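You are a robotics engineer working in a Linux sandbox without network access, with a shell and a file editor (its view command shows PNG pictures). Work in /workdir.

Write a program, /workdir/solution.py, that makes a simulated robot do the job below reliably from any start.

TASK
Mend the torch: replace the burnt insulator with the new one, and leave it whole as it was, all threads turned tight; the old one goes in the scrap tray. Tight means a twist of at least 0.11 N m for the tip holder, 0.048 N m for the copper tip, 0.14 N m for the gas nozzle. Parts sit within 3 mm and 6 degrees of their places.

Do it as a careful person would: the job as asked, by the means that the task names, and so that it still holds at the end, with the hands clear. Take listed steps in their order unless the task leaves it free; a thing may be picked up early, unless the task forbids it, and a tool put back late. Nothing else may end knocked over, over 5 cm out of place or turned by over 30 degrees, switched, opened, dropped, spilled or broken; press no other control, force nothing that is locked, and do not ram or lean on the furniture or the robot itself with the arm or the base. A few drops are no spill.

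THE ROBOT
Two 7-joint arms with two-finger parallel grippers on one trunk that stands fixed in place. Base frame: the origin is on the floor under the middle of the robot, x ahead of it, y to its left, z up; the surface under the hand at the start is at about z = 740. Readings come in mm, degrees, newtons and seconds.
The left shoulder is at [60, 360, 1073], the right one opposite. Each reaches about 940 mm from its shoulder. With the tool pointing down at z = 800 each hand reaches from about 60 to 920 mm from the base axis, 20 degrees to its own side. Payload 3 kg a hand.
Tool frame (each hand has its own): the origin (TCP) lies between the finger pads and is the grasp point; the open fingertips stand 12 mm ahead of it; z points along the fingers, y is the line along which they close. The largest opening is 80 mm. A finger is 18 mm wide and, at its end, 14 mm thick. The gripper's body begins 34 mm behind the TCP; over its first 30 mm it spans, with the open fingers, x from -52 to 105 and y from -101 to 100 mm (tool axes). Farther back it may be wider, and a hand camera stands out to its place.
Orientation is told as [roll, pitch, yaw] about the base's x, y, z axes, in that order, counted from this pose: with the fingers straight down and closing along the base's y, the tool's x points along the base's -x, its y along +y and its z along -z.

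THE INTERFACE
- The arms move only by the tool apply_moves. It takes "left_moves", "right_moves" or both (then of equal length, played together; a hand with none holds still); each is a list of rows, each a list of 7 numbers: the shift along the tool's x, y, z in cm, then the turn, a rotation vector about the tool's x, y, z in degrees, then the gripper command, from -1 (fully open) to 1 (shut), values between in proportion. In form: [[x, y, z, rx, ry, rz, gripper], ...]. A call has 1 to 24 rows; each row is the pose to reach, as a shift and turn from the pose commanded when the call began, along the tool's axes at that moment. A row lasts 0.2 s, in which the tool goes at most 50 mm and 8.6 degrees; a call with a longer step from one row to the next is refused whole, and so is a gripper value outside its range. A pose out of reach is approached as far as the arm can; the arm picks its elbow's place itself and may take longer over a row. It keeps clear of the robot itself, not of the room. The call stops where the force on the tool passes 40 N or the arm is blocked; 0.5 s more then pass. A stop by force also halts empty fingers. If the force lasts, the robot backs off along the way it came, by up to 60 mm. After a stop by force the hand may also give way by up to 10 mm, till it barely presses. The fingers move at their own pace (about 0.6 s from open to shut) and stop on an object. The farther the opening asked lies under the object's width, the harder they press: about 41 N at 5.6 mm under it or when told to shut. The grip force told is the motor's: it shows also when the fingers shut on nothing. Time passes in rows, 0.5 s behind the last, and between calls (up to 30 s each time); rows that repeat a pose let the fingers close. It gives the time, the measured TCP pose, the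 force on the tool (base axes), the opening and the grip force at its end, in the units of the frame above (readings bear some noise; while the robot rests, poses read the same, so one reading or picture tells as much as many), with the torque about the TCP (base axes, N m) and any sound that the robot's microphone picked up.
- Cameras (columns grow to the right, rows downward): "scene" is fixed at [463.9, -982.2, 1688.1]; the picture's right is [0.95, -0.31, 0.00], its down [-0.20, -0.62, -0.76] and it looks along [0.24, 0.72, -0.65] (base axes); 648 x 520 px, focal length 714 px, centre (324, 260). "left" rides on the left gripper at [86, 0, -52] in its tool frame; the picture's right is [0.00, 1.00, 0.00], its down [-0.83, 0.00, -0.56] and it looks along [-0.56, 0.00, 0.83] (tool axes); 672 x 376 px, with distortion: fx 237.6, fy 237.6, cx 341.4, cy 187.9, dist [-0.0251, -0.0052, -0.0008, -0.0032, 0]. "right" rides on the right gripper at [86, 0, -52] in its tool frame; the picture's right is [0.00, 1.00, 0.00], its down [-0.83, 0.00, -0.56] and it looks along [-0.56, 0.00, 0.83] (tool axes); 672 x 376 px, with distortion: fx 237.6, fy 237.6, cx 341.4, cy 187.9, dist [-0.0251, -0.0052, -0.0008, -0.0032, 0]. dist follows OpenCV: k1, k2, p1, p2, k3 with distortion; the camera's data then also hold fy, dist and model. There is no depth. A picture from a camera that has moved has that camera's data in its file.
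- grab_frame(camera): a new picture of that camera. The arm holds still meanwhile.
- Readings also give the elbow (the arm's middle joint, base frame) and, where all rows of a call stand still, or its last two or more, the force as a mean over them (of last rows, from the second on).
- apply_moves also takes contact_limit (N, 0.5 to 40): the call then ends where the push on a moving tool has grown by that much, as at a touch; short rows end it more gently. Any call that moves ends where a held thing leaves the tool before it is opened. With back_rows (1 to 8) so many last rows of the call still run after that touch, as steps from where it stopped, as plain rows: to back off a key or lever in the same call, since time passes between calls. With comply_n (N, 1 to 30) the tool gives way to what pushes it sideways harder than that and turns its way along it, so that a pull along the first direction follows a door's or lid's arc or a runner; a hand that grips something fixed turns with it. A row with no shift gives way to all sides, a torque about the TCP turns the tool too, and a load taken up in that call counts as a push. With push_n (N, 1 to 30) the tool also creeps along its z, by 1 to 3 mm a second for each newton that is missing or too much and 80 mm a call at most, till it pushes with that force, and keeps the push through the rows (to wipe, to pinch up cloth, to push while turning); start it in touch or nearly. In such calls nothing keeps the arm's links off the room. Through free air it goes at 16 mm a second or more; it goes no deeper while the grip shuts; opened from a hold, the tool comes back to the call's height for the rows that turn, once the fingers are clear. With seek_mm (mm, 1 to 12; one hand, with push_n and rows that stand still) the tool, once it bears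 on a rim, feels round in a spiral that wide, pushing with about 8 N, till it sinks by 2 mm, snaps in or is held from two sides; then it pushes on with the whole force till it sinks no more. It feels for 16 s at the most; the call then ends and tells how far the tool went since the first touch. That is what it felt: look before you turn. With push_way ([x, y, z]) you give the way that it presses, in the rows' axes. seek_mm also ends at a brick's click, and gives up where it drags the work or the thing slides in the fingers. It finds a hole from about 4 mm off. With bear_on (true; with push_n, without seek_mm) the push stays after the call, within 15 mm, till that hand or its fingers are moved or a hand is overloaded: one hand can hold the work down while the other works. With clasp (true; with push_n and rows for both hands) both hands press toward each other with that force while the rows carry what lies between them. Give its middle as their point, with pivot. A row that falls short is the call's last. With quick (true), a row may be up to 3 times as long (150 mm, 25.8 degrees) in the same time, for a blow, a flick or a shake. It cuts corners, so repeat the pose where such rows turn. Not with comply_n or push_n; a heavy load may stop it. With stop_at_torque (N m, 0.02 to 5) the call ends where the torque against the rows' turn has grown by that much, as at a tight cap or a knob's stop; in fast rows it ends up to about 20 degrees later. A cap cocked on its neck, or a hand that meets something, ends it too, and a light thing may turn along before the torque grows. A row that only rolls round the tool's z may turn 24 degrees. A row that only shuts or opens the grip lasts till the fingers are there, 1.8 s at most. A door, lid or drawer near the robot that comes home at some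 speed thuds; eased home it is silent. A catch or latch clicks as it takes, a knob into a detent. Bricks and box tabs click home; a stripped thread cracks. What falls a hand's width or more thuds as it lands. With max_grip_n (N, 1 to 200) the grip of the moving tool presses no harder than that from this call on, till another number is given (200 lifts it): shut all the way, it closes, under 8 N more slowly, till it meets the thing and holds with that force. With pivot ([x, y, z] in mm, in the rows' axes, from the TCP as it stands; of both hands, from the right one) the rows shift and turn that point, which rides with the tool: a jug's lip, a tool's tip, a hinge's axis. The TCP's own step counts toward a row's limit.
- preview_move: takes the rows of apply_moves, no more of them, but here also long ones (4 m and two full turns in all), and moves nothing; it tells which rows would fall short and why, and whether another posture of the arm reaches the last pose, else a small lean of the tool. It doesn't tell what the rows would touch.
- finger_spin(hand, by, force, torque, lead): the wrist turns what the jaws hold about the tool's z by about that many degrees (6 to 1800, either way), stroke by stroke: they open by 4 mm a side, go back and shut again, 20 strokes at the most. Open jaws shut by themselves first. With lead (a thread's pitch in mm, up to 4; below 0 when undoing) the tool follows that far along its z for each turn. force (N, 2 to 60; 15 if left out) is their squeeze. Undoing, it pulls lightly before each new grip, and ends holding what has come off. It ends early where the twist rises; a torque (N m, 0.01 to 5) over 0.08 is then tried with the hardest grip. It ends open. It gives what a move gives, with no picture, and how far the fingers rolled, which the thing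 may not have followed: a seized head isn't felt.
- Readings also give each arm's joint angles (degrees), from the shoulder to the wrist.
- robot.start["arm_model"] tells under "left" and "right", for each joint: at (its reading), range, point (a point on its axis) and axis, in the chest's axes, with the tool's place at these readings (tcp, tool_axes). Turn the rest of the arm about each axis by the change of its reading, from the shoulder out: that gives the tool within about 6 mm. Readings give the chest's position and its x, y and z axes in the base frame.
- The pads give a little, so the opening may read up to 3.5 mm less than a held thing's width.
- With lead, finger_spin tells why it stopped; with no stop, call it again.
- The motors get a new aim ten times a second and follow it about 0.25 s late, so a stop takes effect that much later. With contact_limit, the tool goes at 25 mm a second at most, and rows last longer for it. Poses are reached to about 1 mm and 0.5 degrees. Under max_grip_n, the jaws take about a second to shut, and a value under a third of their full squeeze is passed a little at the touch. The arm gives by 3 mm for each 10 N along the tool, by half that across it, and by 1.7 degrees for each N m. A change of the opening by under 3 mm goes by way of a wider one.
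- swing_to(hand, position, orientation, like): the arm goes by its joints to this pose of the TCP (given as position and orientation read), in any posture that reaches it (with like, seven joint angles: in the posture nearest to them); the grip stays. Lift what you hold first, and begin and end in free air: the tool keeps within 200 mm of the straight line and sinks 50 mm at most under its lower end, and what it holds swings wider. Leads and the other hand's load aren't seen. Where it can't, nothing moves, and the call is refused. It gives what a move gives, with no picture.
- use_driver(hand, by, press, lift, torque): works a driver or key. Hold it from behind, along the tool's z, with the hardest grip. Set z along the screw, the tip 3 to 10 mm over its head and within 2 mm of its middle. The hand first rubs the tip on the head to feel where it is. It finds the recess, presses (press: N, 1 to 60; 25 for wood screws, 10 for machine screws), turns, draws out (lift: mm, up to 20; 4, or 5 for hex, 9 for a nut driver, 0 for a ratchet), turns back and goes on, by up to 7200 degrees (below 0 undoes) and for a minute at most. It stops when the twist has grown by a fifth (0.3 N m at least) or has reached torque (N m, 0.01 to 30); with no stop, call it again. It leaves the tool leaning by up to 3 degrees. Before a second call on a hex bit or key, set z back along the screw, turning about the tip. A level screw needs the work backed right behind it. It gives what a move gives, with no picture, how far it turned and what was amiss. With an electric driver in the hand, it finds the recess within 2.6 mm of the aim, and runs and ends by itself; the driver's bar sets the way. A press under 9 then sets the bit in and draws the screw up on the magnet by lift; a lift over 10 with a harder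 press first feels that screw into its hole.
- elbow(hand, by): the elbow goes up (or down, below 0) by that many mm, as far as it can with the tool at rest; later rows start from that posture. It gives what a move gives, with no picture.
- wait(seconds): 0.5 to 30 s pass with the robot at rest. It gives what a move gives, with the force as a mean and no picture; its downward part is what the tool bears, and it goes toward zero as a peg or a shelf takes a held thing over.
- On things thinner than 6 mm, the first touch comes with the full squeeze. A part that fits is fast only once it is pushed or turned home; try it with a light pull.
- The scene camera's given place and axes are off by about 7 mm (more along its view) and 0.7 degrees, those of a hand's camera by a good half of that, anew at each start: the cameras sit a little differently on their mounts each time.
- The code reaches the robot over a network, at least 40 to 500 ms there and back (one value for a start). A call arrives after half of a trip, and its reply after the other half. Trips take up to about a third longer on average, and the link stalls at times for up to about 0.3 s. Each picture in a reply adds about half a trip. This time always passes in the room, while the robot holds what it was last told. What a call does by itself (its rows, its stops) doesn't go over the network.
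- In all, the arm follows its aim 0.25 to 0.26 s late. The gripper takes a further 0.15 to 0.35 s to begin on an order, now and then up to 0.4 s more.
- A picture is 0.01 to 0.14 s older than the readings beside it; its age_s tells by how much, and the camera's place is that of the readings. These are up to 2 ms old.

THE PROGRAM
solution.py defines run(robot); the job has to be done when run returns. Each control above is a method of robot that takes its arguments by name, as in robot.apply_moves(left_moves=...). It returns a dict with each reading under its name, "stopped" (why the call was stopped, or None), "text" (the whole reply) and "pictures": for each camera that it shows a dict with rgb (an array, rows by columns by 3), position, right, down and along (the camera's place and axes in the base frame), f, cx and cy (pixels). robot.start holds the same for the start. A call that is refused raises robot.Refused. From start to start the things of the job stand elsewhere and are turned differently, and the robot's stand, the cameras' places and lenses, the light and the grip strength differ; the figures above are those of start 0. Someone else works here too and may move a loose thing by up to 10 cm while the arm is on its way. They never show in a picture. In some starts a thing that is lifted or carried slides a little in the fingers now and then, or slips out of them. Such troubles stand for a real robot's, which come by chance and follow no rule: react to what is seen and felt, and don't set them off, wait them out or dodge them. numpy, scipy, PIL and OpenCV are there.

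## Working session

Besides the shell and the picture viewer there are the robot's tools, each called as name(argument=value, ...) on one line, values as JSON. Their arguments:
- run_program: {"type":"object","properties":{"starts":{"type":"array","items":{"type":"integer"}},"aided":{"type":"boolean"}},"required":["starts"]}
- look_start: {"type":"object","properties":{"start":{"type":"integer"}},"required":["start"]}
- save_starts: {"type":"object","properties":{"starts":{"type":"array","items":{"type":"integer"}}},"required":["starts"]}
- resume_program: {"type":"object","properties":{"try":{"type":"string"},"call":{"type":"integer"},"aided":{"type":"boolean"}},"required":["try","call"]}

Start 0 reads:
time: 0.0
left_position: [509.7, 103.6, 1076.9]
left_orientation: [0.0, 0.0, 0.0]
left_ft_force: [0.1, -0.1, -0.6]
left_wrist_torque: [0.0, -0.01, 0.0]
left_opening: 79.9
left_finger_force: 0.0
left_joint angles: [24.1, -5.3, 5.5, 123.9, 0.6, 61.4, 29.2]
left_elbow: [103.1, 331.2, 1395.9]
right_position: [482.5, -314.9, 1169.9]
right_orientation: [0.0, 0.0, 0.0]
right_ft_force: [-0.4, -0.1, 0.4]
right_wrist_torque: [0.0, -0.02, -0.03]
right_opening: 79.9
right_finger_force: 0.0
right_joint angles: [1.0, -24.5, 4.3, 129.1, 1.8, 75.3, 4.4]
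right_elbow: [5.1, -356.4, 1393.1]
chest position: [-0.1, -0.0, 1072.9]
chest axes: [[1.0, 0.0, 0.0], [0.0, 1.0, 0.0], [0.0, 0.0, 1.0]]
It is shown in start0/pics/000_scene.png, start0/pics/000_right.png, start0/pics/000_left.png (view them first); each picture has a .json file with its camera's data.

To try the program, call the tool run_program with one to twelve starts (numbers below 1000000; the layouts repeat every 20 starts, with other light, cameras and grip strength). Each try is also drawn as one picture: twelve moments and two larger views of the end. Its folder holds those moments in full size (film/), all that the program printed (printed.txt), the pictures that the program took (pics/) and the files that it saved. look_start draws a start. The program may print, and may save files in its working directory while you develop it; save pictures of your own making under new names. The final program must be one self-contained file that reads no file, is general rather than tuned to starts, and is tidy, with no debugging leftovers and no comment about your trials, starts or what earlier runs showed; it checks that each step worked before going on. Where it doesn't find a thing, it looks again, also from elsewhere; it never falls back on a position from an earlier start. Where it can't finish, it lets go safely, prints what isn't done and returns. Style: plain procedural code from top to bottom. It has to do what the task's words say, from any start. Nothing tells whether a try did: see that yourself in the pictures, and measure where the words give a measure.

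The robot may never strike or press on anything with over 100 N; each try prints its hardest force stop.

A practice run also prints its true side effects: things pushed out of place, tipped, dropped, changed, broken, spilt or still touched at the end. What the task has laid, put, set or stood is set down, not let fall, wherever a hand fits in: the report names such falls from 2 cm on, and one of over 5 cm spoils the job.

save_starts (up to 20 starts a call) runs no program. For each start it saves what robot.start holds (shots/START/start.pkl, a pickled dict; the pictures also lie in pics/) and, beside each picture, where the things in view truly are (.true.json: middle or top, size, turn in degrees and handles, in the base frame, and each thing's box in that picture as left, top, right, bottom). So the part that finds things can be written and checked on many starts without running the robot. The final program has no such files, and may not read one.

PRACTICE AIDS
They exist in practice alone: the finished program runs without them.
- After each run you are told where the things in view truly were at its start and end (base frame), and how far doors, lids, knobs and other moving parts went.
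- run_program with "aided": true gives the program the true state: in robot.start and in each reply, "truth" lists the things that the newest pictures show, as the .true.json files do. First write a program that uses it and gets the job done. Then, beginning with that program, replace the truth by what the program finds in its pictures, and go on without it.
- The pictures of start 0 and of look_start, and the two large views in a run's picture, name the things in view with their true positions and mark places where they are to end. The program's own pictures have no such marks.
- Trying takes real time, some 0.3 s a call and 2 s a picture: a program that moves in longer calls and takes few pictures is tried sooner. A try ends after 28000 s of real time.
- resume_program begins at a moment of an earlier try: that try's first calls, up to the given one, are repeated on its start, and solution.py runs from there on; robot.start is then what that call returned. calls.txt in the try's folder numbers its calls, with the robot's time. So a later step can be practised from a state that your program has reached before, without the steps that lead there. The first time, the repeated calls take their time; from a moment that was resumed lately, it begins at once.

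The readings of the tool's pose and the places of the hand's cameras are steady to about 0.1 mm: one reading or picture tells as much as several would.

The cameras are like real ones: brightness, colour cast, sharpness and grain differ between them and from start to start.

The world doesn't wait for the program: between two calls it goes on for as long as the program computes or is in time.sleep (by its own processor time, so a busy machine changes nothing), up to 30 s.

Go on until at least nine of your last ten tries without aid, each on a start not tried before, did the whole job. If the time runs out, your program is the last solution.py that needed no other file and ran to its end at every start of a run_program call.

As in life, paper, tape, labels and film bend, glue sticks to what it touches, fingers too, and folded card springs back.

```bash
cd /workdir; ls -laR . | head -60; cat start0/pics/*.json
```

```text
.:
total 16
drwxr-xr-x  4 agent agent 4096 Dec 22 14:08 .
drwxr-xr-x 22 root  root  4096 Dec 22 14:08 ..
drwxr-xr-x  2 agent agent 4096 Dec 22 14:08 pics
drwxr-xr-x  3 agent agent 4096 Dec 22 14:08 start0

./pics:
total 8
drwxr-xr-x 2 agent agent 4096 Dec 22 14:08 .
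drwxr-xr-x 4 agent agent 4096 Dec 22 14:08 ..

./start0:
total 12
drwxr-xr-x 3 agent agent 4096 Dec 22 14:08 .
drwxr-xr-x 4 agent agent 4096 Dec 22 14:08 ..
drwxr-xr-x 2 agent agent 4096 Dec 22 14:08 pics

./start0/pics:
total 1012
drwxr-xr-x 2 agent agent   4096 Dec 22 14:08 .
drwxr-xr-x 3 agent agent   4096 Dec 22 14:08 ..
-rw-r--r-- 1 agent agent    276 Jan  1  1970 000_left.json
-rw-r--r-- 1 agent agent 291302 Jan  1  1970 000_left.png
-rw-r--r-- 1 agent agent    277 Jan  1  1970 000_right.json
-rw-r--r-- 1 agent agent 292388 Jan  1  1970 000_right.png
-rw-r--r-- 1 agent agent    197 Jan  1  1970 000_scene.json
-rw-r--r-- 1 agent agent 423155 Jan  1  1970 000_scene.png
{"position": [422.6, 103.7, 1129.4], "right": [-0.0001, 1.0, -0.0004], "down": [0.8276, 0.0004, 0.5613], "along": [0.5613, -0.0004, -0.8276], "f": 237.6, "cx": 341.4, "cy": 187.9, "fy": 237.6, "dist": [-0.0251, -0.0052, -0.0008, -0.0032, 0], "model": "radial", "age_s": 0.028}{"position": [396.0, -315.7, 1221.4], "right": [-0.0001, 1.0, -0.0004], "down": [0.8275, 0.0003, 0.5615], "along": [0.5615, -0.0003, -0.8275], "f": 237.6, "cx": 341.4, "cy": 187.9, "fy": 237.6, "dist": [-0.0251, -0.0052, -0.0008, -0.0032, 0], "model": "radial", "age_s": 0.049}{"position": [463.9, -982.2, 1688.1], "right": [0.9508, -0.3099, 0.0], "down": [-0.2017, -0.6189, -0.7592], "along": [0.2353, 0.7218, -0.6509], "f": 714.3, "cx": 324.0, "cy": 260.0, "age_s": 0.082}
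```

View /workdir/start0/pics/000_scene.png

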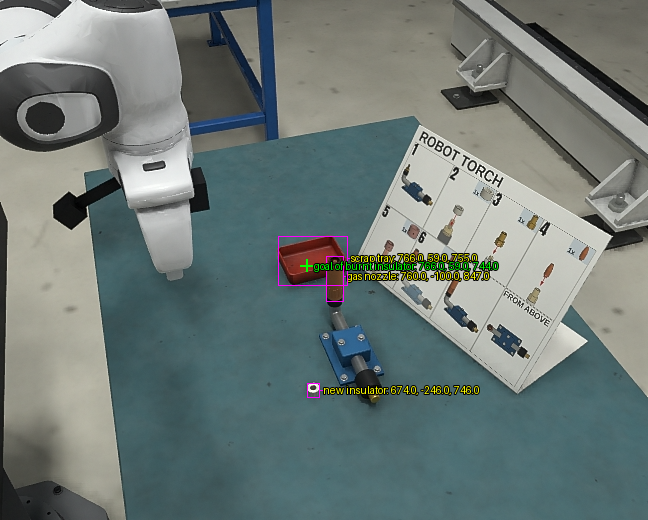

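View /workdir/start0/pics/000_right.png

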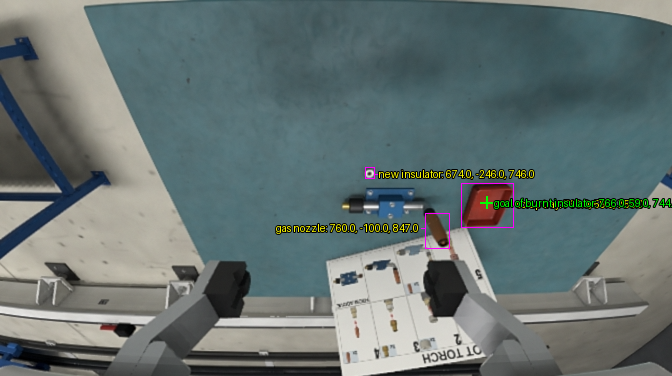

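View /workdir/start0/pics/000_left.png

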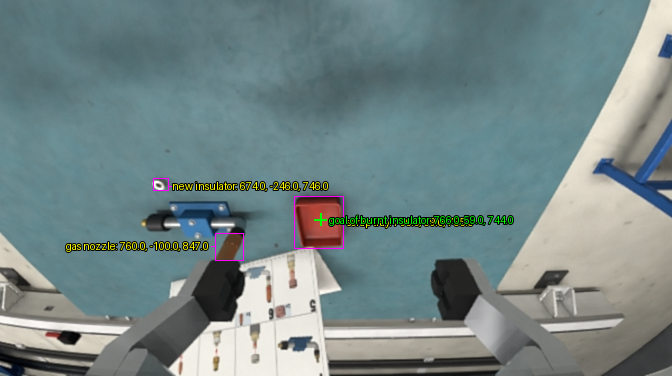

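save_starts(starts=[0,1,2,3,4,5,6,7,8,9,10,11,12,13,14,15,16,17,18,19])

```text
shots/0: start.pkl, pics/000_scene.true.json, pics/000_right.true.json, pics/000_left.true.json
shots/1: start.pkl, pics/000_scene.true.json, pics/000_right.true.json, pics/000_left.true.json
shots/2: start.pkl, pics/000_scene.true.json, pics/000_right.true.json, pics/000_left.true.json
shots/3: start.pkl, pics/000_scene.true.json, pics/000_right.true.json, pics/000_left.true.json
shots/4: start.pkl, pics/000_scene.true.json, pics/000_right.true.json, pics/000_left.true.json
shots/5: start.pkl, pics/000_scene.true.json, pics/000_right.true.json, pics/000_left.true.json
shots/6: start.pkl, pics/000_scene.true.json, pics/000_right.true.json, pics/000_left.true.json
shots/7: start.pkl, pics/000_scene.true.json, pics/000_right.true.json, pics/000_left.true.json
shots/8: start.pkl, pics/000_scene.true.json, pics/000_right.true.json, pics/000_left.true.json
shots/9: start.pkl, pics/000_scene.true.json, pics/000_right.true.json, pics/000_left.true.json
shots/10: start.pkl, pics/000_scene.true.json, pics/000_right.true.json, pics/000_left.true.json
shots/11: start.pkl, pics/000_scene.true.json, pics/000_right.true.json, pics/000_left.true.json
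shots/12: start.pkl, pics/000_scene.true.json, pics/000_right.true.json, pics/000_left.true.json
shots/13: start.pkl, pics/000_scene.true.json, pics/000_right.true.json, pics/000_left.true.json
shots/14: start.pkl, pics/000_scene.true.json, pics/000_right.true.json, pics/000_left.true.json
shots/15: start.pkl, pics/000_scene.true.json, pics/000_right.true.json, pics/000_left.true.json
shots/16: start.pkl, pics/000_scene.true.json, pics/000_right.true.json, pics/000_left.true.json
shots/17: start.pkl, pics/000_scene.true.json, pics/000_right.true.json, pics/000_left.true.json
shots/18: start.pkl, pics/000_scene.true.json, pics/000_right.true.json, pics/000_left.true.json
shots/19: start.pkl, pics/000_scene.true.json, pics/000_right.true.json, pics/000_left.true.json
```

```bash
cd /workdir; python3 -c "
from PIL import Image
im=Image.open('start0/pics/000_scene.png'); im.crop((360,110,630,410)).resize((1080,1200),Image.LANCZOS).save('/tmp/c.png')
"; nproc; free -g; python3 -c "import cv2,scipy,numpy;print(cv2.__version__,scipy.__version__,numpy.__version__)"; pip list 2>/dev/null | head -50
```

```text
2
               total        used        free      shared  buff/cache   available
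Mem:               3           0           3           0           0           3
Swap:              0           0           0
4.12.0 1.16.1 2.3.5
```

View /tmp/c.png

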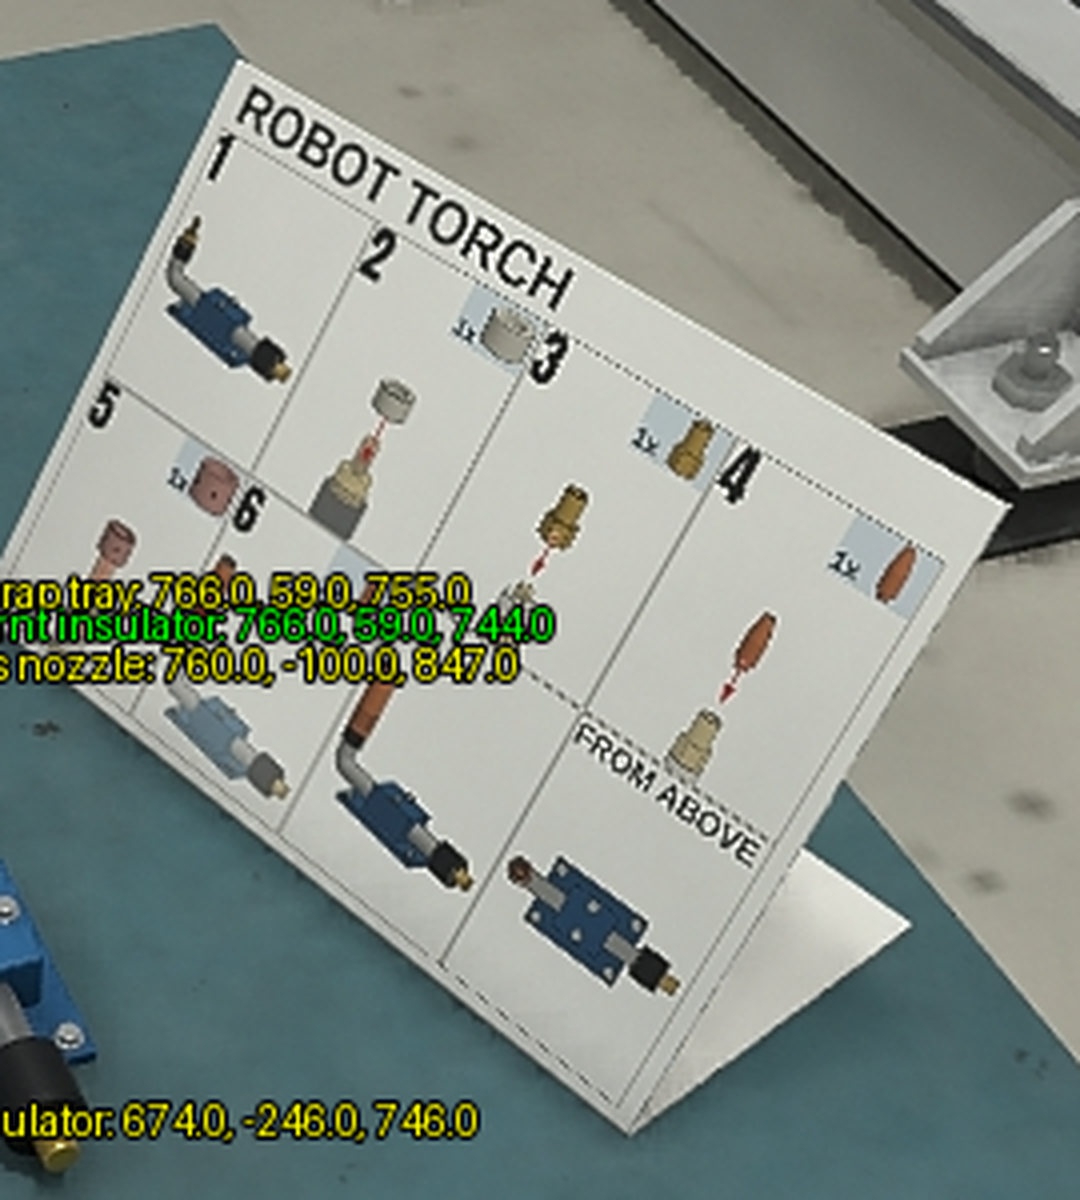

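```bash
cd /workdir; cat shots/0/pics/000_scene.true.json; echo; cat shots/1/pics/000_scene.true.json; echo; python3 -c "
import pickle,json
s=pickle.load(open('shots/0/start.pkl','rb'))
for k,v in s.items():
    if k!='pictures': print(k,':',v)
print({k:{a:(b if a!='rgb' else b.shape) for a,b in v.items()} for k,v in s['pictures'].items()})
for i in range(20):
    s=pickle.load(open(f'shots/{i}/start.pkl','rb'))
    print(i,s['left_position'],s['right_position'],s['left_orientation'],s['right_orientation'],s['chest position'] if 'chest position' in s else None, s['pictures']['scene']['position'],s['pictures']['scene']['f'],s['pictures']['left']['f'])
    d=json.load(open(f'shots/{i}/pics/000_scene.true.json'))
    print('   ',d)
"
```

```text
{"time_s": 0.0, "things": [{"name": "new insulator", "centre": [674.0, -246.0, 746.0], "size": [21.0, 20.0, 12.0], "yaw": 96.0, "tilt": 0, "foot_top_z": [740.0, 752.0], "box": [307, 383, 319, 397]}, {"name": "gas nozzle", "centre": [760.0, -100.0, 847.0], "size": [29.0, 29.0, 83.0], "yaw": -90.0, "tilt": 0, "foot_top_z": [806.0, 889.0], "box": [326, 256, 343, 301]}, {"name": "scrap", "top": [766.0, 59.0, 744.0], "size": [114.0, 84.0], "yaw": -178.0}, {"name": "scrap tray", "centre": [766.0, 59.0, 755.0], "size": [120.0, 90.0, 30.0], "yaw": -178.0, "tilt": 0, "foot_top_z": [740.0, 770.0], "box": [278, 236, 347, 285]}]}
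{"time_s": 0.0, "things": [{"name": "new insulator", "centre": [841.0, 0.0, 746.0], "size": [21.0, 20.0, 12.0], "yaw": 108.0, "tilt": 0, "foot_top_z": [740.0, 752.0], "box": [316, 252, 329, 267]}, {"name": "gas nozzle", "centre": [810.0, -100.0, 847.0], "size": [29.0, 29.0, 83.0], "yaw": -90.0, "tilt": 0, "foot_top_z": [806.0, 889.0], "box": [328, 244, 350, 298]}, {"name": "scrap", "top": [713.0, -59.0, 744.0], "size": [114.0, 84.0], "yaw": -86.0}]}
stopped : None
text : time: 0.0
left_position: [509.7, 103.6, 1076.9]
left_orientation: [0.0, 0.0, 0.0]
left_ft_force: [0.1, -0.1, -0.6]
left_wrist_torque: [0.0, -0.01, 0.0]
left_opening: 79.9
left_finger_force: 0.0
left_joint angles: [24.1, -5.3, 5.5, 123.9, 0.6, 61.4, 29.2]
left_elbow: [103.1, 331.2, 1395.9]
right_position: [482.5, -314.9, 1169.9]
right_orientation: [0.0, 0.0, 0.0]
right_ft_force: [-0.4, -0.1, 0.4]
right_wrist_torque: [0.0, -0.02, -0.03]
right_opening: 79.9
right_finger_force: 0.0
right_joint angles: [1.0, -24.5, 4.3, 129.1, 1.8, 75.3, 4.4]
right_elbow: [5.1, -356.4, 1393.1]
chest position: [-0.1, -0.0, 1072.9]
chest axes: [[1.0, 0.0, 0.0], [0.0, 1.0, 0.0], [0.0, 0.0, 1.0]]
time : 0.0
left_position : [509.7, 103.6, 1076.9]
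left_orientation : [0.0, 0.0, 0.0]
left_ft_force : [0.1, -0.1, -0.6]
left_wrist_torque : [0.0, -0.01, 0.0]
left_opening : 79.9
left_finger_force : 0.0
left_joint angles : [24.1, -5.3, 5.5, 123.9, 0.6, 61.4, 29.2]
left_elbow : [103.1, 331.2, 1395.9]
right_position : [482.5, -314.9, 1169.9]
right_orientation : [0.0, 0.0, 0.0]
right_ft_force : [-0.4, -0.1, 0.4]
right_wrist_torque : [0.0, -0.02, -0.03]
right_opening : 79.9
right_finger_force : 0.0
right_joint angles : [1.0, -24.5, 4.3, 129.1, 1.8, 75.3, 4.4]
right_elbow : [5.1, -356.4, 1393.1]
chest position : [-0.1, -0.0, 1072.9]
chest axes : [[1.0, 0.0, 0.0], [0.0, 1.0, 0.0], [0.0, 0.0, 1.0]]
arm_model : {'left': {'at': [24.08, -5.32, 5.45, 123.88, 0.58, 61.42, 29.24], 'range': [[-164.0, 164.0], [-99.0, 99.0], [-164.0, 164.0], [6.0, 174.0], [-164.0, 164.0], [-33.0, 179.0], [-209.0, 119.0]], 'point': [[60.0, 360.0, 0.0], [60.0, 360.0, 0.0], [33.3, 372.0, 314.6], [104.7, 331.4, 322.3], [433.0, 146.7, 211.0], [433.0, 146.7, 211.0], [509.8, 103.7, 103.9]], 'axis': [[0.0, 0.0, -1.0], [0.4081, 0.9129, 0.0], [0.0846, -0.0378, -0.9957], [0.4926, 0.8702, 0.0088], [-0.7662, 0.4289, 0.4785], [0.4885, 0.8726, 0.0], [0.0001, -0.0001, 1.0]], 'slides': [False, False, False, False, False, False, False], 'tcp': [509.7, 103.7, 3.9], 'tool_axes': [[-1.0, 0.0, 0.0001], [0.0, 1.0, 0.0001], [-0.0001, 0.0001, -1.0]]}, 'right': {'at': [0.99, -24.46, 4.31, 129.11, 1.84, 75.29, 4.45], 'range': [[-164.0, 164.0], [-99.0, 99.0], [-164.0, 164.0], [6.0, 174.0], [-164.0, 164.0], [-33.0, 179.0], [-209.0, 119.0]], 'point': [[60.0, -360.0, 0.0], [60.0, -360.0, 0.0], [-70.8, -362.3, 287.6], [4.0, -354.8, 321.7], [394.9, -321.7, 304.0], [394.9, -321.7, 304.0], [482.7, -314.9, 197.0]], 'axis': [[0.0, 0.0, 1.0], [-0.0173, 0.9999, 0.0], [-0.414, -0.0072, 0.9103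], [-0.0856, 0.9958, -0.0311], [0.9643, 0.0749, -0.2539], [-0.0775, 0.997, 0.0], [0.0001, 0.0, -1.0]], 'slides': [False, False, False, False, False, False, False], 'tcp': [482.7, -314.9, 97.0], 'tool_axes': [[-1.0, 0.0, -0.0001], [0.0, 1.0, 0.0], [0.0001, 0.0, -1.0]]}}
{'scene': {'position': array([ 463.9, -982.2, 1688.1]), 'right': array([ 0.9508, -0.3099,  0.    ]), 'down': array([-0.2017, -0.6189, -0.7592]), 'along': array([ 0.2353,  0.7218, -0.6509]), 'f': 714.3, 'cx': 324.0, 'cy': 260.0, 'age_s': 0.082, 'rgb': (520, 648, 3)}, 'right': {'position': array([ 396. , -315.7, 1221.4]), 'right': array([-1.e-04,  1.e+00, -4.e-04]), 'down': array([8.275e-01, 3.000e-04, 5.615e-01]), 'along': array([ 5.615e-01, -3.000e-04, -8.275e-01]), 'f': 237.6, 'cx': 341.4, 'cy': 187.9, 'fy': 237.6, 'dist': array([-0.0251, -0.0052, -0.0008, -0.0032,  0.    ]), 'model': 'radial', 'age_s': 0.049, 'rgb': (376, 672, 3)}, 'left': {'position': array([ 422.6,  103.7, 1129.4]), 'right': array([-1.e-04,  1.e+00, -4.e-04]), 'down': array([8.276e-01, 4.000e-04, 5.613e-01]), 'along': array([ 5.613e-01, -4.000e-04, -8.276e-01]), 'f': 237.6, 'cx': 341.4, 'cy': 187.9, 'fy': 237.6, 'dist': array([-0.0251, -0.0052, -0.0008, -0.0032,  0.    ]), 'model': 'radial', 'age_s': 0.028, 'rgb': (376, 672, 3)}}
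0 [509.7, 103.6, 1076.9] [482.5, -314.9, 1169.9] [0.0, 0.0, 0.0] [0.0, 0.0, 0.0] [-0.1, -0.0, 1072.9] [ 463.9 -982.2 1688.1] 714.3 237.6
    {'time_s': 0.0, 'things': [{'name': 'new insulator', 'centre': [674.0, -246.0, 746.0], 'size': [21.0, 20.0, 12.0], 'yaw': 96.0, 'tilt': 0, 'foot_top_z': [740.0, 752.0], 'box': [307, 383, 319, 397]}, {'name': 'gas nozzle', 'centre': [760.0, -100.0, 847.0], 'size': [29.0, 29.0, 83.0], 'yaw': -90.0, 'tilt': 0, 'foot_top_z': [806.0, 889.0], 'box': [326, 256, 343, 301]}, {'name': 'scrap', 'top': [766.0, 59.0, 744.0], 'size': [114.0, 84.0], 'yaw': -178.0}, {'name': 'scrap tray', 'centre': [766.0, 59.0, 755.0], 'size': [120.0, 90.0, 30.0], 'yaw': -178.0, 'tilt': 0, 'foot_top_z': [740.0, 770.0], 'box': [278, 236, 347, 285]}]}
1 [520.5, 123.0, 1145.1] [485.1, -226.3, 1119.2] [0.0, 0.0, 0.0] [0.0, 0.0, 0.0] [0.0, -0.1, 1073.1] [ 516.7 -595.8 1578.2] 714.3 237.6
    {'time_s': 0.0, 'things': [{'name': 'new insulator', 'centre': [841.0, 0.0, 746.0], 'size': [21.0, 20.0, 12.0], 'yaw': 108.0, 'tilt': 0, 'foot_top_z': [740.0, 752.0], 'box': [316, 252, 329, 267]}, {'name': 'gas nozzle', 'centre': [810.0, -100.0, 847.0], 'size': [29.0, 29.0, 83.0], 'yaw': -90.0, 'tilt': 0, 'foot_top_z': [806.0, 889.0], 'box': [328, 244, 350, 298]}, {'name': 'scrap', 'top': [713.0, -59.0, 744.0], 'size': [114.0, 84.0], 'yaw': -86.0}]}
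2 [513.1, 152.2, 1149.0] [511.7, -370.1, 1148.3] [0.0, 0.0, 0.0] [0.0, 0.0, 0.0] [-0.2, 0.0, 1072.9] [ 486.5  957.3 1605.2] 714.3 237.6
    {'time_s': 0.0, 'things': [{'name': 'new insulator', 'centre': [535.0, -206.0, 746.0], 'size': [21.0, 20.0, 12.0], 'yaw': 121.0, 'tilt': 0, 'foot_top_z': [740.0, 752.0], 'box': [378, 307, 388, 318]}, {'name': 'gas nozzle', 'centre': [760.0, -100.0, 847.0], 'size': [29.0, 29.0, 83.0], 'yaw': -90.0, 'tilt': 0, 'foot_top_z': [806.0, 889.0], 'box': [252, 269, 269, 313]}, {'name': 'scrap', 'top': [676.0, -79.0, 744.0], 'size': [114.0, 84.0], 'yaw': 70.0}]}
3 [595.5, 137.2, 1171.1] [617.2, -292.6, 1142.1] [0.0, 0.0, 0.0] [0.0, 0.0, 0.0] [-0.2, 0.0, 1073.1] [ 312.9  790.  1600. ] 714.3 237.6
    {'time_s': 0.0, 'things': [{'name': 'new insulator', 'centre': [864.0, 39.0, 746.0], 'size': [21.0, 20.0, 12.0], 'yaw': 17.0, 'tilt': 0, 'foot_top_z': [740.0, 752.0], 'box': [212, 356, 225, 369]}, {'name': 'gas nozzle', 'centre': [810.0, -100.0, 847.0], 'size': [29.0, 29.0, 83.0], 'yaw': -90.0, 'tilt': 0, 'foot_top_z': [806.0, 889.0], 'box': [274, 257, 291, 303]}, {'name': 'scrap', 'top': [702.0, -58.0, 744.0], 'size': [114.0, 84.0], 'yaw': -94.0}]}
4 [569.7, 199.3, 1074.8] [565.4, -346.3, 1104.7] [0.0, 0.0, 0.0] [0.0, 0.0, 0.0] [0.0, -0.0, 1072.9] [ 476.9 -197.8 1708.3] 714.3 237.6
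    {'time_s': 0.0, 'things': [{'name': 'new insulator', 'centre': [794.0, -89.0, 746.0], 'size': [21.0, 20.0, 12.0], 'yaw': 56.0, 'tilt': 0, 'foot_top_z': [740.0, 752.0], 'box': [328, 199, 343, 215]}, {'name': 'copper tip', 'centre': [710.0, -50.0, 870.0], 'size': [12.0, 12.0, 33.0], 'yaw': -90.0, 'tilt': 0, 'foot_top_z': [853.0, 886.0], 'box': [278, 216, 288, 224]}, {'name': 'gas nozzle', 'centre': [710.0, -50.0, 847.0], 'size': [29.0, 29.0, 83.0], 'yaw': -90.0, 'tilt': 0, 'foot_top_z': [806.0, 889.0], 'box': [272, 210, 297, 249]}, {'name': 'scrap', 'top': [739.0, 54.0, 744.0], 'size': [114.0, 84.0], 'yaw': 112.0}, {'name': 'scrap tray', 'centre': [739.0, 54.0, 755.0], 'size': [120.0, 90.0, 30.0], 'yaw': 112.0, 'tilt': 0, 'foot_top_z': [740.0, 770.0], 'box': [181, 170, 271, 237]}]}
5 [605.9, 298.6, 1069.1] [564.5, -287.5, 1113.4] [0.0, 0.0, 0.0] [0.0, 0.0, 0.0] [0.0, -0.0, 1073.0] [ 371.9  160.6 1713.3] 647.0 237.6
    {'time_s': 0.0, 'things': [{'name': 'new insulator', 'centre': [832.0, -80.0, 746.0], 'size': [21.0, 20.0, 12.0], 'yaw': 92.0, 'tilt': 0, 'foot_top_z': [740.0, 752.0], 'box': [368, 174, 381, 188]}, {'name': 'gas nozzle', 'centre': [760.0, 0.0, 847.0], 'size': [29.0, 29.0, 83.0], 'yaw': -90.0, 'tilt': 0, 'foot_top_z': [806.0, 889.0], 'box': [336, 186, 356, 226]}, {'name': 'scrap', 'top': [647.0, 103.0, 744.0], 'size': [114.0, 84.0], 'yaw': -24.0}, {'name': 'scrap tray', 'centre': [647.0, 103.0, 755.0], 'size': [120.0, 90.0, 30.0], 'yaw': -24.0, 'tilt': 0, 'foot_top_z': [740.0, 770.0], 'box': [274, 273, 339, 355]}]}
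6 [517.5, 160.7, 1116.2] [555.9, -323.0, 1137.1] [0.0, 0.0, 0.0] [0.0, 0.0, 0.0] [0.0, 0.0, 1073.1] [ 190.3  916.5 2103.8] 714.3 237.6
    {'time_s': 0.0, 'things': [{'name': 'new insulator', 'centre': [567.0, -151.0, 746.0], 'size': [21.0, 20.0, 12.0], 'yaw': 29.0, 'tilt': 0, 'foot_top_z': [740.0, 752.0], 'box': [410, 292, 418, 302]}, {'name': 'gas nozzle', 'centre': [710.0, 0.0, 847.0], 'size': [29.0, 29.0, 83.0], 'yaw': -90.0, 'tilt': 0, 'foot_top_z': [806.0, 889.0], 'box': [327, 273, 340, 305]}, {'name': 'scrap', 'top': [708.0, 74.0, 744.0], 'size': [114.0, 84.0], 'yaw': -166.0}, {'name': 'scrap tray', 'centre': [708.0, 74.0, 755.0], 'size': [120.0, 90.0, 30.0], 'yaw': -166.0, 'tilt': 0, 'foot_top_z': [740.0, 770.0], 'box': [288, 312, 347, 359]}]}
7 [563.4, 301.0, 1125.1] [514.3, -126.1, 1082.4] [0.0, 0.0, 0.0] [0.0, 0.0, 0.0] [-0.1, 0.2, 1072.9] [ 532.2  686.8 1425.1] 657.1 237.6
    {'time_s': 0.0, 'things': [{'name': 'new insulator', 'centre': [794.0, 43.0, 746.0], 'size': [21.0, 20.0, 12.0], 'yaw': -142.0, 'tilt': 0, 'foot_top_z': [740.0, 752.0], 'box': [253, 330, 268, 346]}, {'name': 'gas nozzle', 'centre': [710.0, 50.0, 847.0], 'size': [29.0, 29.0, 83.0], 'yaw': -90.0, 'tilt': 0, 'foot_top_z': [806.0, 889.0], 'box': [303, 267, 325, 327]}, {'name': 'scrap', 'top': [662.0, 165.0, 744.0], 'size': [114.0, 84.0], 'yaw': -118.0}, {'name': 'scrap tray', 'centre': [662.0, 165.0, 755.0], 'size': [120.0, 90.0, 30.0], 'yaw': -118.0, 'tilt': 0, 'foot_top_z': [740.0, 770.0], 'box': [274, 367, 385, 469]}]}
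8 [608.6, 164.7, 1099.8] [561.9, -319.6, 1135.9] [0.0, 0.0, 0.0] [0.0, 0.0, 0.0] [0.1, -0.0, 1072.9] [ 406.8 -722.6 1318.1] 714.3 237.6
    {'time_s': 0.0, 'things': [{'name': 'new insulator', 'centre': [669.0, -236.0, 746.0], 'size': [21.0, 20.0, 12.0], 'yaw': 54.0, 'tilt': 0, 'foot_top_z': [740.0, 752.0], 'box': [350, 438, 370, 460]}, {'name': 'gas nozzle', 'centre': [760.0, -100.0, 847.0], 'size': [29.0, 29.0, 83.0], 'yaw': -90.0, 'tilt': 0, 'foot_top_z': [806.0, 889.0], 'box': [365, 252, 392, 322]}, {'name': 'scrap', 'top': [681.0, 12.0, 744.0], 'size': [114.0, 84.0], 'yaw': -153.0}, {'name': 'scrap tray', 'centre': [681.0, 12.0, 755.0], 'size': [120.0, 90.0, 30.0], 'yaw': -153.0, 'tilt': 0, 'foot_top_z': [740.0, 770.0], 'box': [231, 279, 335, 357]}]}
9 [660.1, 208.3, 1145.8] [497.3, -296.5, 1105.0] [0.0, 0.0, 0.0] [0.0, 0.0, 0.0] [0.0, 0.0, 1073.2] [ 588.8 -651.2 1441.5] 714.3 237.6
    {'time_s': 0.0, 'things': [{'name': 'new insulator', 'centre': [829.0, -189.0, 746.0], 'size': [21.0, 20.0, 12.0], 'yaw': 105.0, 'tilt': 0, 'foot_top_z': [740.0, 752.0], 'box': [443, 434, 462, 455]}, {'name': 'gas nozzle', 'centre': [760.0, 0.0, 847.0], 'size': [29.0, 29.0, 83.0], 'yaw': -90.0, 'tilt': 0, 'foot_top_z': [806.0, 889.0], 'box': [345, 249, 370, 312]}, {'name': 'scrap', 'top': [669.0, 62.0, 744.0], 'size': [114.0, 84.0], 'yaw': 65.0}, {'name': 'scrap tray', 'centre': [669.0, 62.0, 755.0], 'size': [120.0, 90.0, 30.0], 'yaw': 65.0, 'tilt': 0, 'foot_top_z': [740.0, 770.0], 'box': [236, 271, 321, 352]}]}
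10 [529.1, 122.9, 1158.1] [527.5, -303.3, 1121.3] [0.0, 0.0, 0.0] [0.0, 0.0, 0.0] [-0.2, -0.1, 1073.1] [ 348.5  537.5 1442. ] 654.9 237.6
    {'time_s': 0.0, 'things': [{'name': 'new insulator', 'centre': [554.0, -133.0, 746.0], 'size': [21.0, 20.0, 12.0], 'yaw': 167.0, 'tilt': 0, 'foot_top_z': [740.0, 752.0], 'box': [363, 344, 377, 359]}, {'name': 'gas nozzle', 'centre': [660.0, -50.0, 847.0], 'size': [29.0, 29.0, 83.0], 'yaw': -90.0, 'tilt': 0, 'foot_top_z': [806.0, 889.0], 'box': [269, 290, 292, 347]}, {'name': 'scrap', 'top': [700.0, 24.0, 744.0], 'size': [114.0, 84.0], 'yaw': -6.0}]}
11 [660.8, 208.2, 1170.6] [531.5, -344.6, 1071.0] [0.0, 0.0, 0.0] [0.0, 0.0, 0.0] [-0.0, 0.0, 1073.1] [ 432.6  592.1 1401.1] 714.3 237.6
    {'time_s': 0.0, 'things': [{'name': 'new insulator', 'centre': [669.0, -184.0, 746.0], 'size': [21.0, 20.0, 12.0], 'yaw': 126.0, 'tilt': 0, 'foot_top_z': [740.0, 752.0], 'box': [307, 272, 321, 287]}, {'name': 'gas nozzle', 'centre': [760.0, -50.0, 847.0], 'size': [29.0, 29.0, 83.0], 'yaw': -90.0, 'tilt': 0, 'foot_top_z': [806.0, 889.0], 'box': [201, 237, 228, 301]}, {'name': 'scrap', 'top': [733.0, 47.0, 744.0], 'size': [114.0, 84.0], 'yaw': 87.0}]}
12 [562.5, 245.5, 1147.8] [551.5, -112.1, 1077.0] [0.0, 0.0, 0.0] [0.0, 0.0, 0.0] [-0.0, -0.0, 1073.0] [  83.4  598.8 1396.6] 645.4 237.6
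    {'time_s': 0.0, 'things': [{'name': 'new insulator', 'centre': [576.0, 104.0, 746.0], 'size': [21.0, 20.0, 12.0], 'yaw': -116.0, 'tilt': 0, 'foot_top_z': [740.0, 752.0], 'box': [293, 334, 307, 349]}, {'name': 'gas nozzle', 'centre': [610.0, 50.0, 847.0], 'size': [29.0, 29.0, 83.0], 'yaw': -90.0, 'tilt': 0, 'foot_top_z': [806.0, 889.0], 'box': [297, 234, 317, 290]}, {'name': 'scrap', 'top': [452.0, 168.0, 744.0], 'size': [114.0, 84.0], 'yaw': 99.0}, {'name': 'scrap tray', 'centre': [452.0, 168.0, 755.0], 'size': [120.0, 90.0, 30.0], 'yaw': 99.0, 'tilt': 0, 'foot_top_z': [740.0, 770.0], 'box': [282, 359, 385, 455]}]}
13 [546.1, 114.8, 1073.6] [616.3, -312.7, 1096.3] [0.0, 0.0, 0.0] [0.0, 0.0, 0.0] [0.1, 0.0, 1072.8] [ 411.8  713.9 1713.2] 714.3 237.6
    {'time_s': 0.0, 'things': [{'name': 'new insulator', 'centre': [737.0, -1.0, 746.0], 'size': [21.0, 20.0, 12.0], 'yaw': -120.0, 'tilt': 0, 'foot_top_z': [740.0, 752.0], 'box': [214, 374, 227, 388]}, {'name': 'gas nozzle', 'centre': [710.0, -100.0, 847.0], 'size': [29.0, 29.0, 83.0], 'yaw': -90.0, 'tilt': 0, 'foot_top_z': [806.0, 889.0], 'box': [241, 279, 260, 325]}, {'name': 'scrap', 'top': [553.0, -159.0, 744.0], 'size': [114.0, 84.0], 'yaw': -72.0}, {'name': 'scrap tray', 'centre': [553.0, -159.0, 755.0], 'size': [120.0, 90.0, 30.0], 'yaw': -72.0, 'tilt': 0, 'foot_top_z': [740.0, 770.0], 'box': [320, 299, 374, 360]}, {'name': 'leaflet', 'centre': [932.0, -190.0, 873.0], 'size': [420.0, 193.0, 265.0], 'yaw': -104.0, 'tilt': 0, 'foot_top_z': [740.0, 1005.0], 'box': [19, 114, 255, 384]}]}
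14 [491.2, 256.8, 1085.6] [572.9, -128.3, 1123.1] [0.0, 0.0, 0.0] [0.0, 0.0, 0.0] [-0.1, 0.1, 1072.8] [ 250.4 -832.5 1695.2] 714.3 237.6
    {'time_s': 0.0, 'things': [{'name': 'new insulator', 'centre': [523.0, 176.0, 746.0], 'size': [21.0, 20.0, 12.0], 'yaw': -168.0, 'tilt': 0, 'foot_top_z': [740.0, 752.0], 'box': [266, 269, 277, 280]}, {'name': 'gas nozzle', 'centre': [660.0, 50.0, 847.0], 'size': [29.0, 29.0, 83.0], 'yaw': -90.0, 'tilt': 0, 'foot_top_z': [806.0, 889.0], 'box': [353, 236, 370, 280]}, {'name': 'scrap', 'top': [630.0, 233.0, 744.0], 'size': [114.0, 84.0], 'yaw': -86.0}, {'name': 'scrap tray', 'centre': [630.0, 233.0, 755.0], 'size': [120.0, 90.0, 30.0], 'yaw': -86.0, 'tilt': 0, 'foot_top_z': [740.0, 770.0], 'box': [282, 215, 343, 268]}, {'name': 'leaflet', 'centre': [897.0, -28.0, 873.0], 'size': [420.0, 193.0, 265.0], 'yaw': -76.0, 'tilt': 0, 'foot_top_z': [740.0, 1005.0], 'box': [383, 119, 640, 387]}]}
15 [631.6, 179.9, 1169.3] [508.7, -358.2, 1145.4] [0.0, 0.0, 0.0] [0.0, 0.0, 0.0] [0.1, 0.0, 1073.1] [ 553.7  -68.7 1758.5] 578.4 237.6
    {'time_s': 0.0, 'things': [{'name': 'new insulator', 'centre': [648.0, -36.0, 746.0], 'size': [21.0, 20.0, 12.0], 'yaw': 90.0, 'tilt': 0, 'foot_top_z': [740.0, 752.0], 'box': [304, 286, 316, 299]}, {'name': 'copper tip', 'centre': [760.0, -100.0, 870.0], 'size': [12.0, 12.0, 33.0], 'yaw': -90.0, 'tilt': 0, 'foot_top_z': [853.0, 886.0], 'box': [346, 211, 354, 217]}, {'name': 'gas nozzle', 'centre': [760.0, -100.0, 847.0], 'size': [29.0, 29.0, 83.0], 'yaw': -90.0, 'tilt': 0, 'foot_top_z': [806.0, 889.0], 'box': [340, 206, 359, 232]}, {'name': 'scrap', 'top': [842.0, -73.0, 744.0], 'size': [114.0, 84.0], 'yaw': -123.0}]}
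16 [579.3, 160.9, 1089.5] [557.7, -363.9, 1100.9] [0.0, 0.0, 0.0] [0.0, 0.0, 0.0] [0.0, 0.2, 1072.9] [ 348.2 -215.7 1703.6] 622.2 237.6
    {'time_s': 0.0, 'things': [{'name': 'new insulator', 'centre': [597.0, -99.0, 746.0], 'size': [21.0, 20.0, 12.0], 'yaw': -41.0, 'tilt': 0, 'foot_top_z': [740.0, 752.0], 'box': [289, 311, 302, 325]}, {'name': 'gas nozzle', 'centre': [710.0, -100.0, 847.0], 'size': [29.0, 29.0, 83.0], 'yaw': -90.0, 'tilt': 0, 'foot_top_z': [806.0, 889.0], 'box': [305, 212, 325, 250]}, {'name': 'scrap', 'top': [775.0, -5.0, 744.0], 'size': [114.0, 84.0], 'yaw': -122.0}, {'name': 'scrap tray', 'centre': [775.0, -5.0, 755.0], 'size': [120.0, 90.0, 30.0], 'yaw': -122.0, 'tilt': 0, 'foot_top_z': [740.0, 770.0], 'box': [232, 165, 314, 246]}]}
17 [557.2, 191.5, 1077.4] [456.1, -301.4, 1094.1] [0.0, 0.0, 0.0] [0.0, 0.0, 0.0] [-0.1, 0.0, 1073.0] [ 235.6 -758.5 1343.9] 620.0 237.6
    {'time_s': 0.0, 'things': [{'name': 'new insulator', 'centre': [501.0, -104.0, 746.0], 'size': [21.0, 20.0, 12.0], 'yaw': -55.0, 'tilt': 0, 'foot_top_z': [740.0, 752.0], 'box': [275, 376, 289, 392]}, {'name': 'gas nozzle', 'centre': [660.0, -100.0, 847.0], 'size': [29.0, 29.0, 83.0], 'yaw': -90.0, 'tilt': 0, 'foot_top_z': [806.0, 889.0], 'box': [366, 270, 387, 326]}, {'name': 'scrap', 'top': [588.0, -1.0, 744.0], 'size': [114.0, 84.0], 'yaw': -115.0}, {'name': 'scrap tray', 'centre': [588.0, -1.0, 755.0], 'size': [120.0, 90.0, 30.0], 'yaw': -115.0, 'tilt': 0, 'foot_top_z': [740.0, 770.0], 'box': [277, 299, 334, 356]}]}
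18 [488.5, 202.2, 1074.8] [505.8, -247.4, 1113.7] [0.0, 0.0, 0.0] [0.0, 0.0, 0.0] [-0.1, 0.0, 1072.9] [ 106.7 -615.6 1353. ] 714.3 237.6
    {'time_s': 0.0, 'things': [{'name': 'new insulator', 'centre': [642.0, 90.0, 746.0], 'size': [21.0, 20.0, 12.0], 'yaw': 48.0, 'tilt': 0, 'foot_top_z': [740.0, 752.0], 'box': [374, 321, 388, 335]}, {'name': 'gas nozzle', 'centre': [660.0, 50.0, 847.0], 'size': [29.0, 29.0, 83.0], 'yaw': -90.0, 'tilt': 0, 'foot_top_z': [806.0, 889.0], 'box': [399, 247, 422, 308]}, {'name': 'scrap', 'top': [468.0, -44.0, 744.0], 'size': [114.0, 84.0], 'yaw': -56.0}, {'name': 'scrap tray', 'centre': [468.0, -44.0, 755.0], 'size': [120.0, 90.0, 30.0], 'yaw': -56.0, 'tilt': 0, 'foot_top_z': [740.0, 770.0], 'box': [273, 376, 387, 461]}, {'name': 'leaflet', 'centre': [821.0, 126.0, 873.0], 'size': [420.0, 193.0, 265.0], 'yaw': -87.0, 'tilt': 0, 'foot_top_z': [740.0, 1005.0], 'box': [334, 94, 602, 373]}]}
19 [436.7, 270.3, 1100.3] [636.0, -272.7, 1085.3] [0.0, 0.0, 0.0] [0.0, 0.0, 0.0] [-0.0, 0.0, 1073.1] [ 443.4  566.1 1477.3] 672.0 237.6
    {'time_s': 0.0, 'things': [{'name': 'new insulator', 'centre': [664.0, 97.0, 746.0], 'size': [21.0, 20.0, 12.0], 'yaw': -13.0, 'tilt': 0, 'foot_top_z': [740.0, 752.0], 'box': [252, 415, 268, 433]}, {'name': 'gas nozzle', 'centre': [710.0, 50.0, 847.0], 'size': [29.0, 29.0, 83.0], 'yaw': -90.0, 'tilt': 0, 'foot_top_z': [806.0, 889.0], 'box': [220, 308, 247, 368]}, {'name': 'scrap', 'top': [574.0, 57.0, 744.0], 'size': [114.0, 84.0], 'yaw': 106.0}, {'name': 'scrap tray', 'centre': [574.0, 57.0, 755.0], 'size': [120.0, 90.0, 30.0], 'yaw': 106.0, 'tilt': 0, 'foot_top_z': [740.0, 770.0], 'box': [300, 368, 373, 456]}]}
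```

```bash
cd /workdir; python3 -c "
from PIL import Image
for k in range(2):
  W=Image.new('RGB',(486*4,390*3))
  for j in range(10):
    i=k*10+j
    im=Image.open(f'shots/{i}/pics/000_scene.png').resize((486,390),Image.LANCZOS)
    W.paste(im,((j%4)*486,(j//4)*390))
  W.save(f'/tmp/m{k}.png')
"
```

```text
(no output)
```

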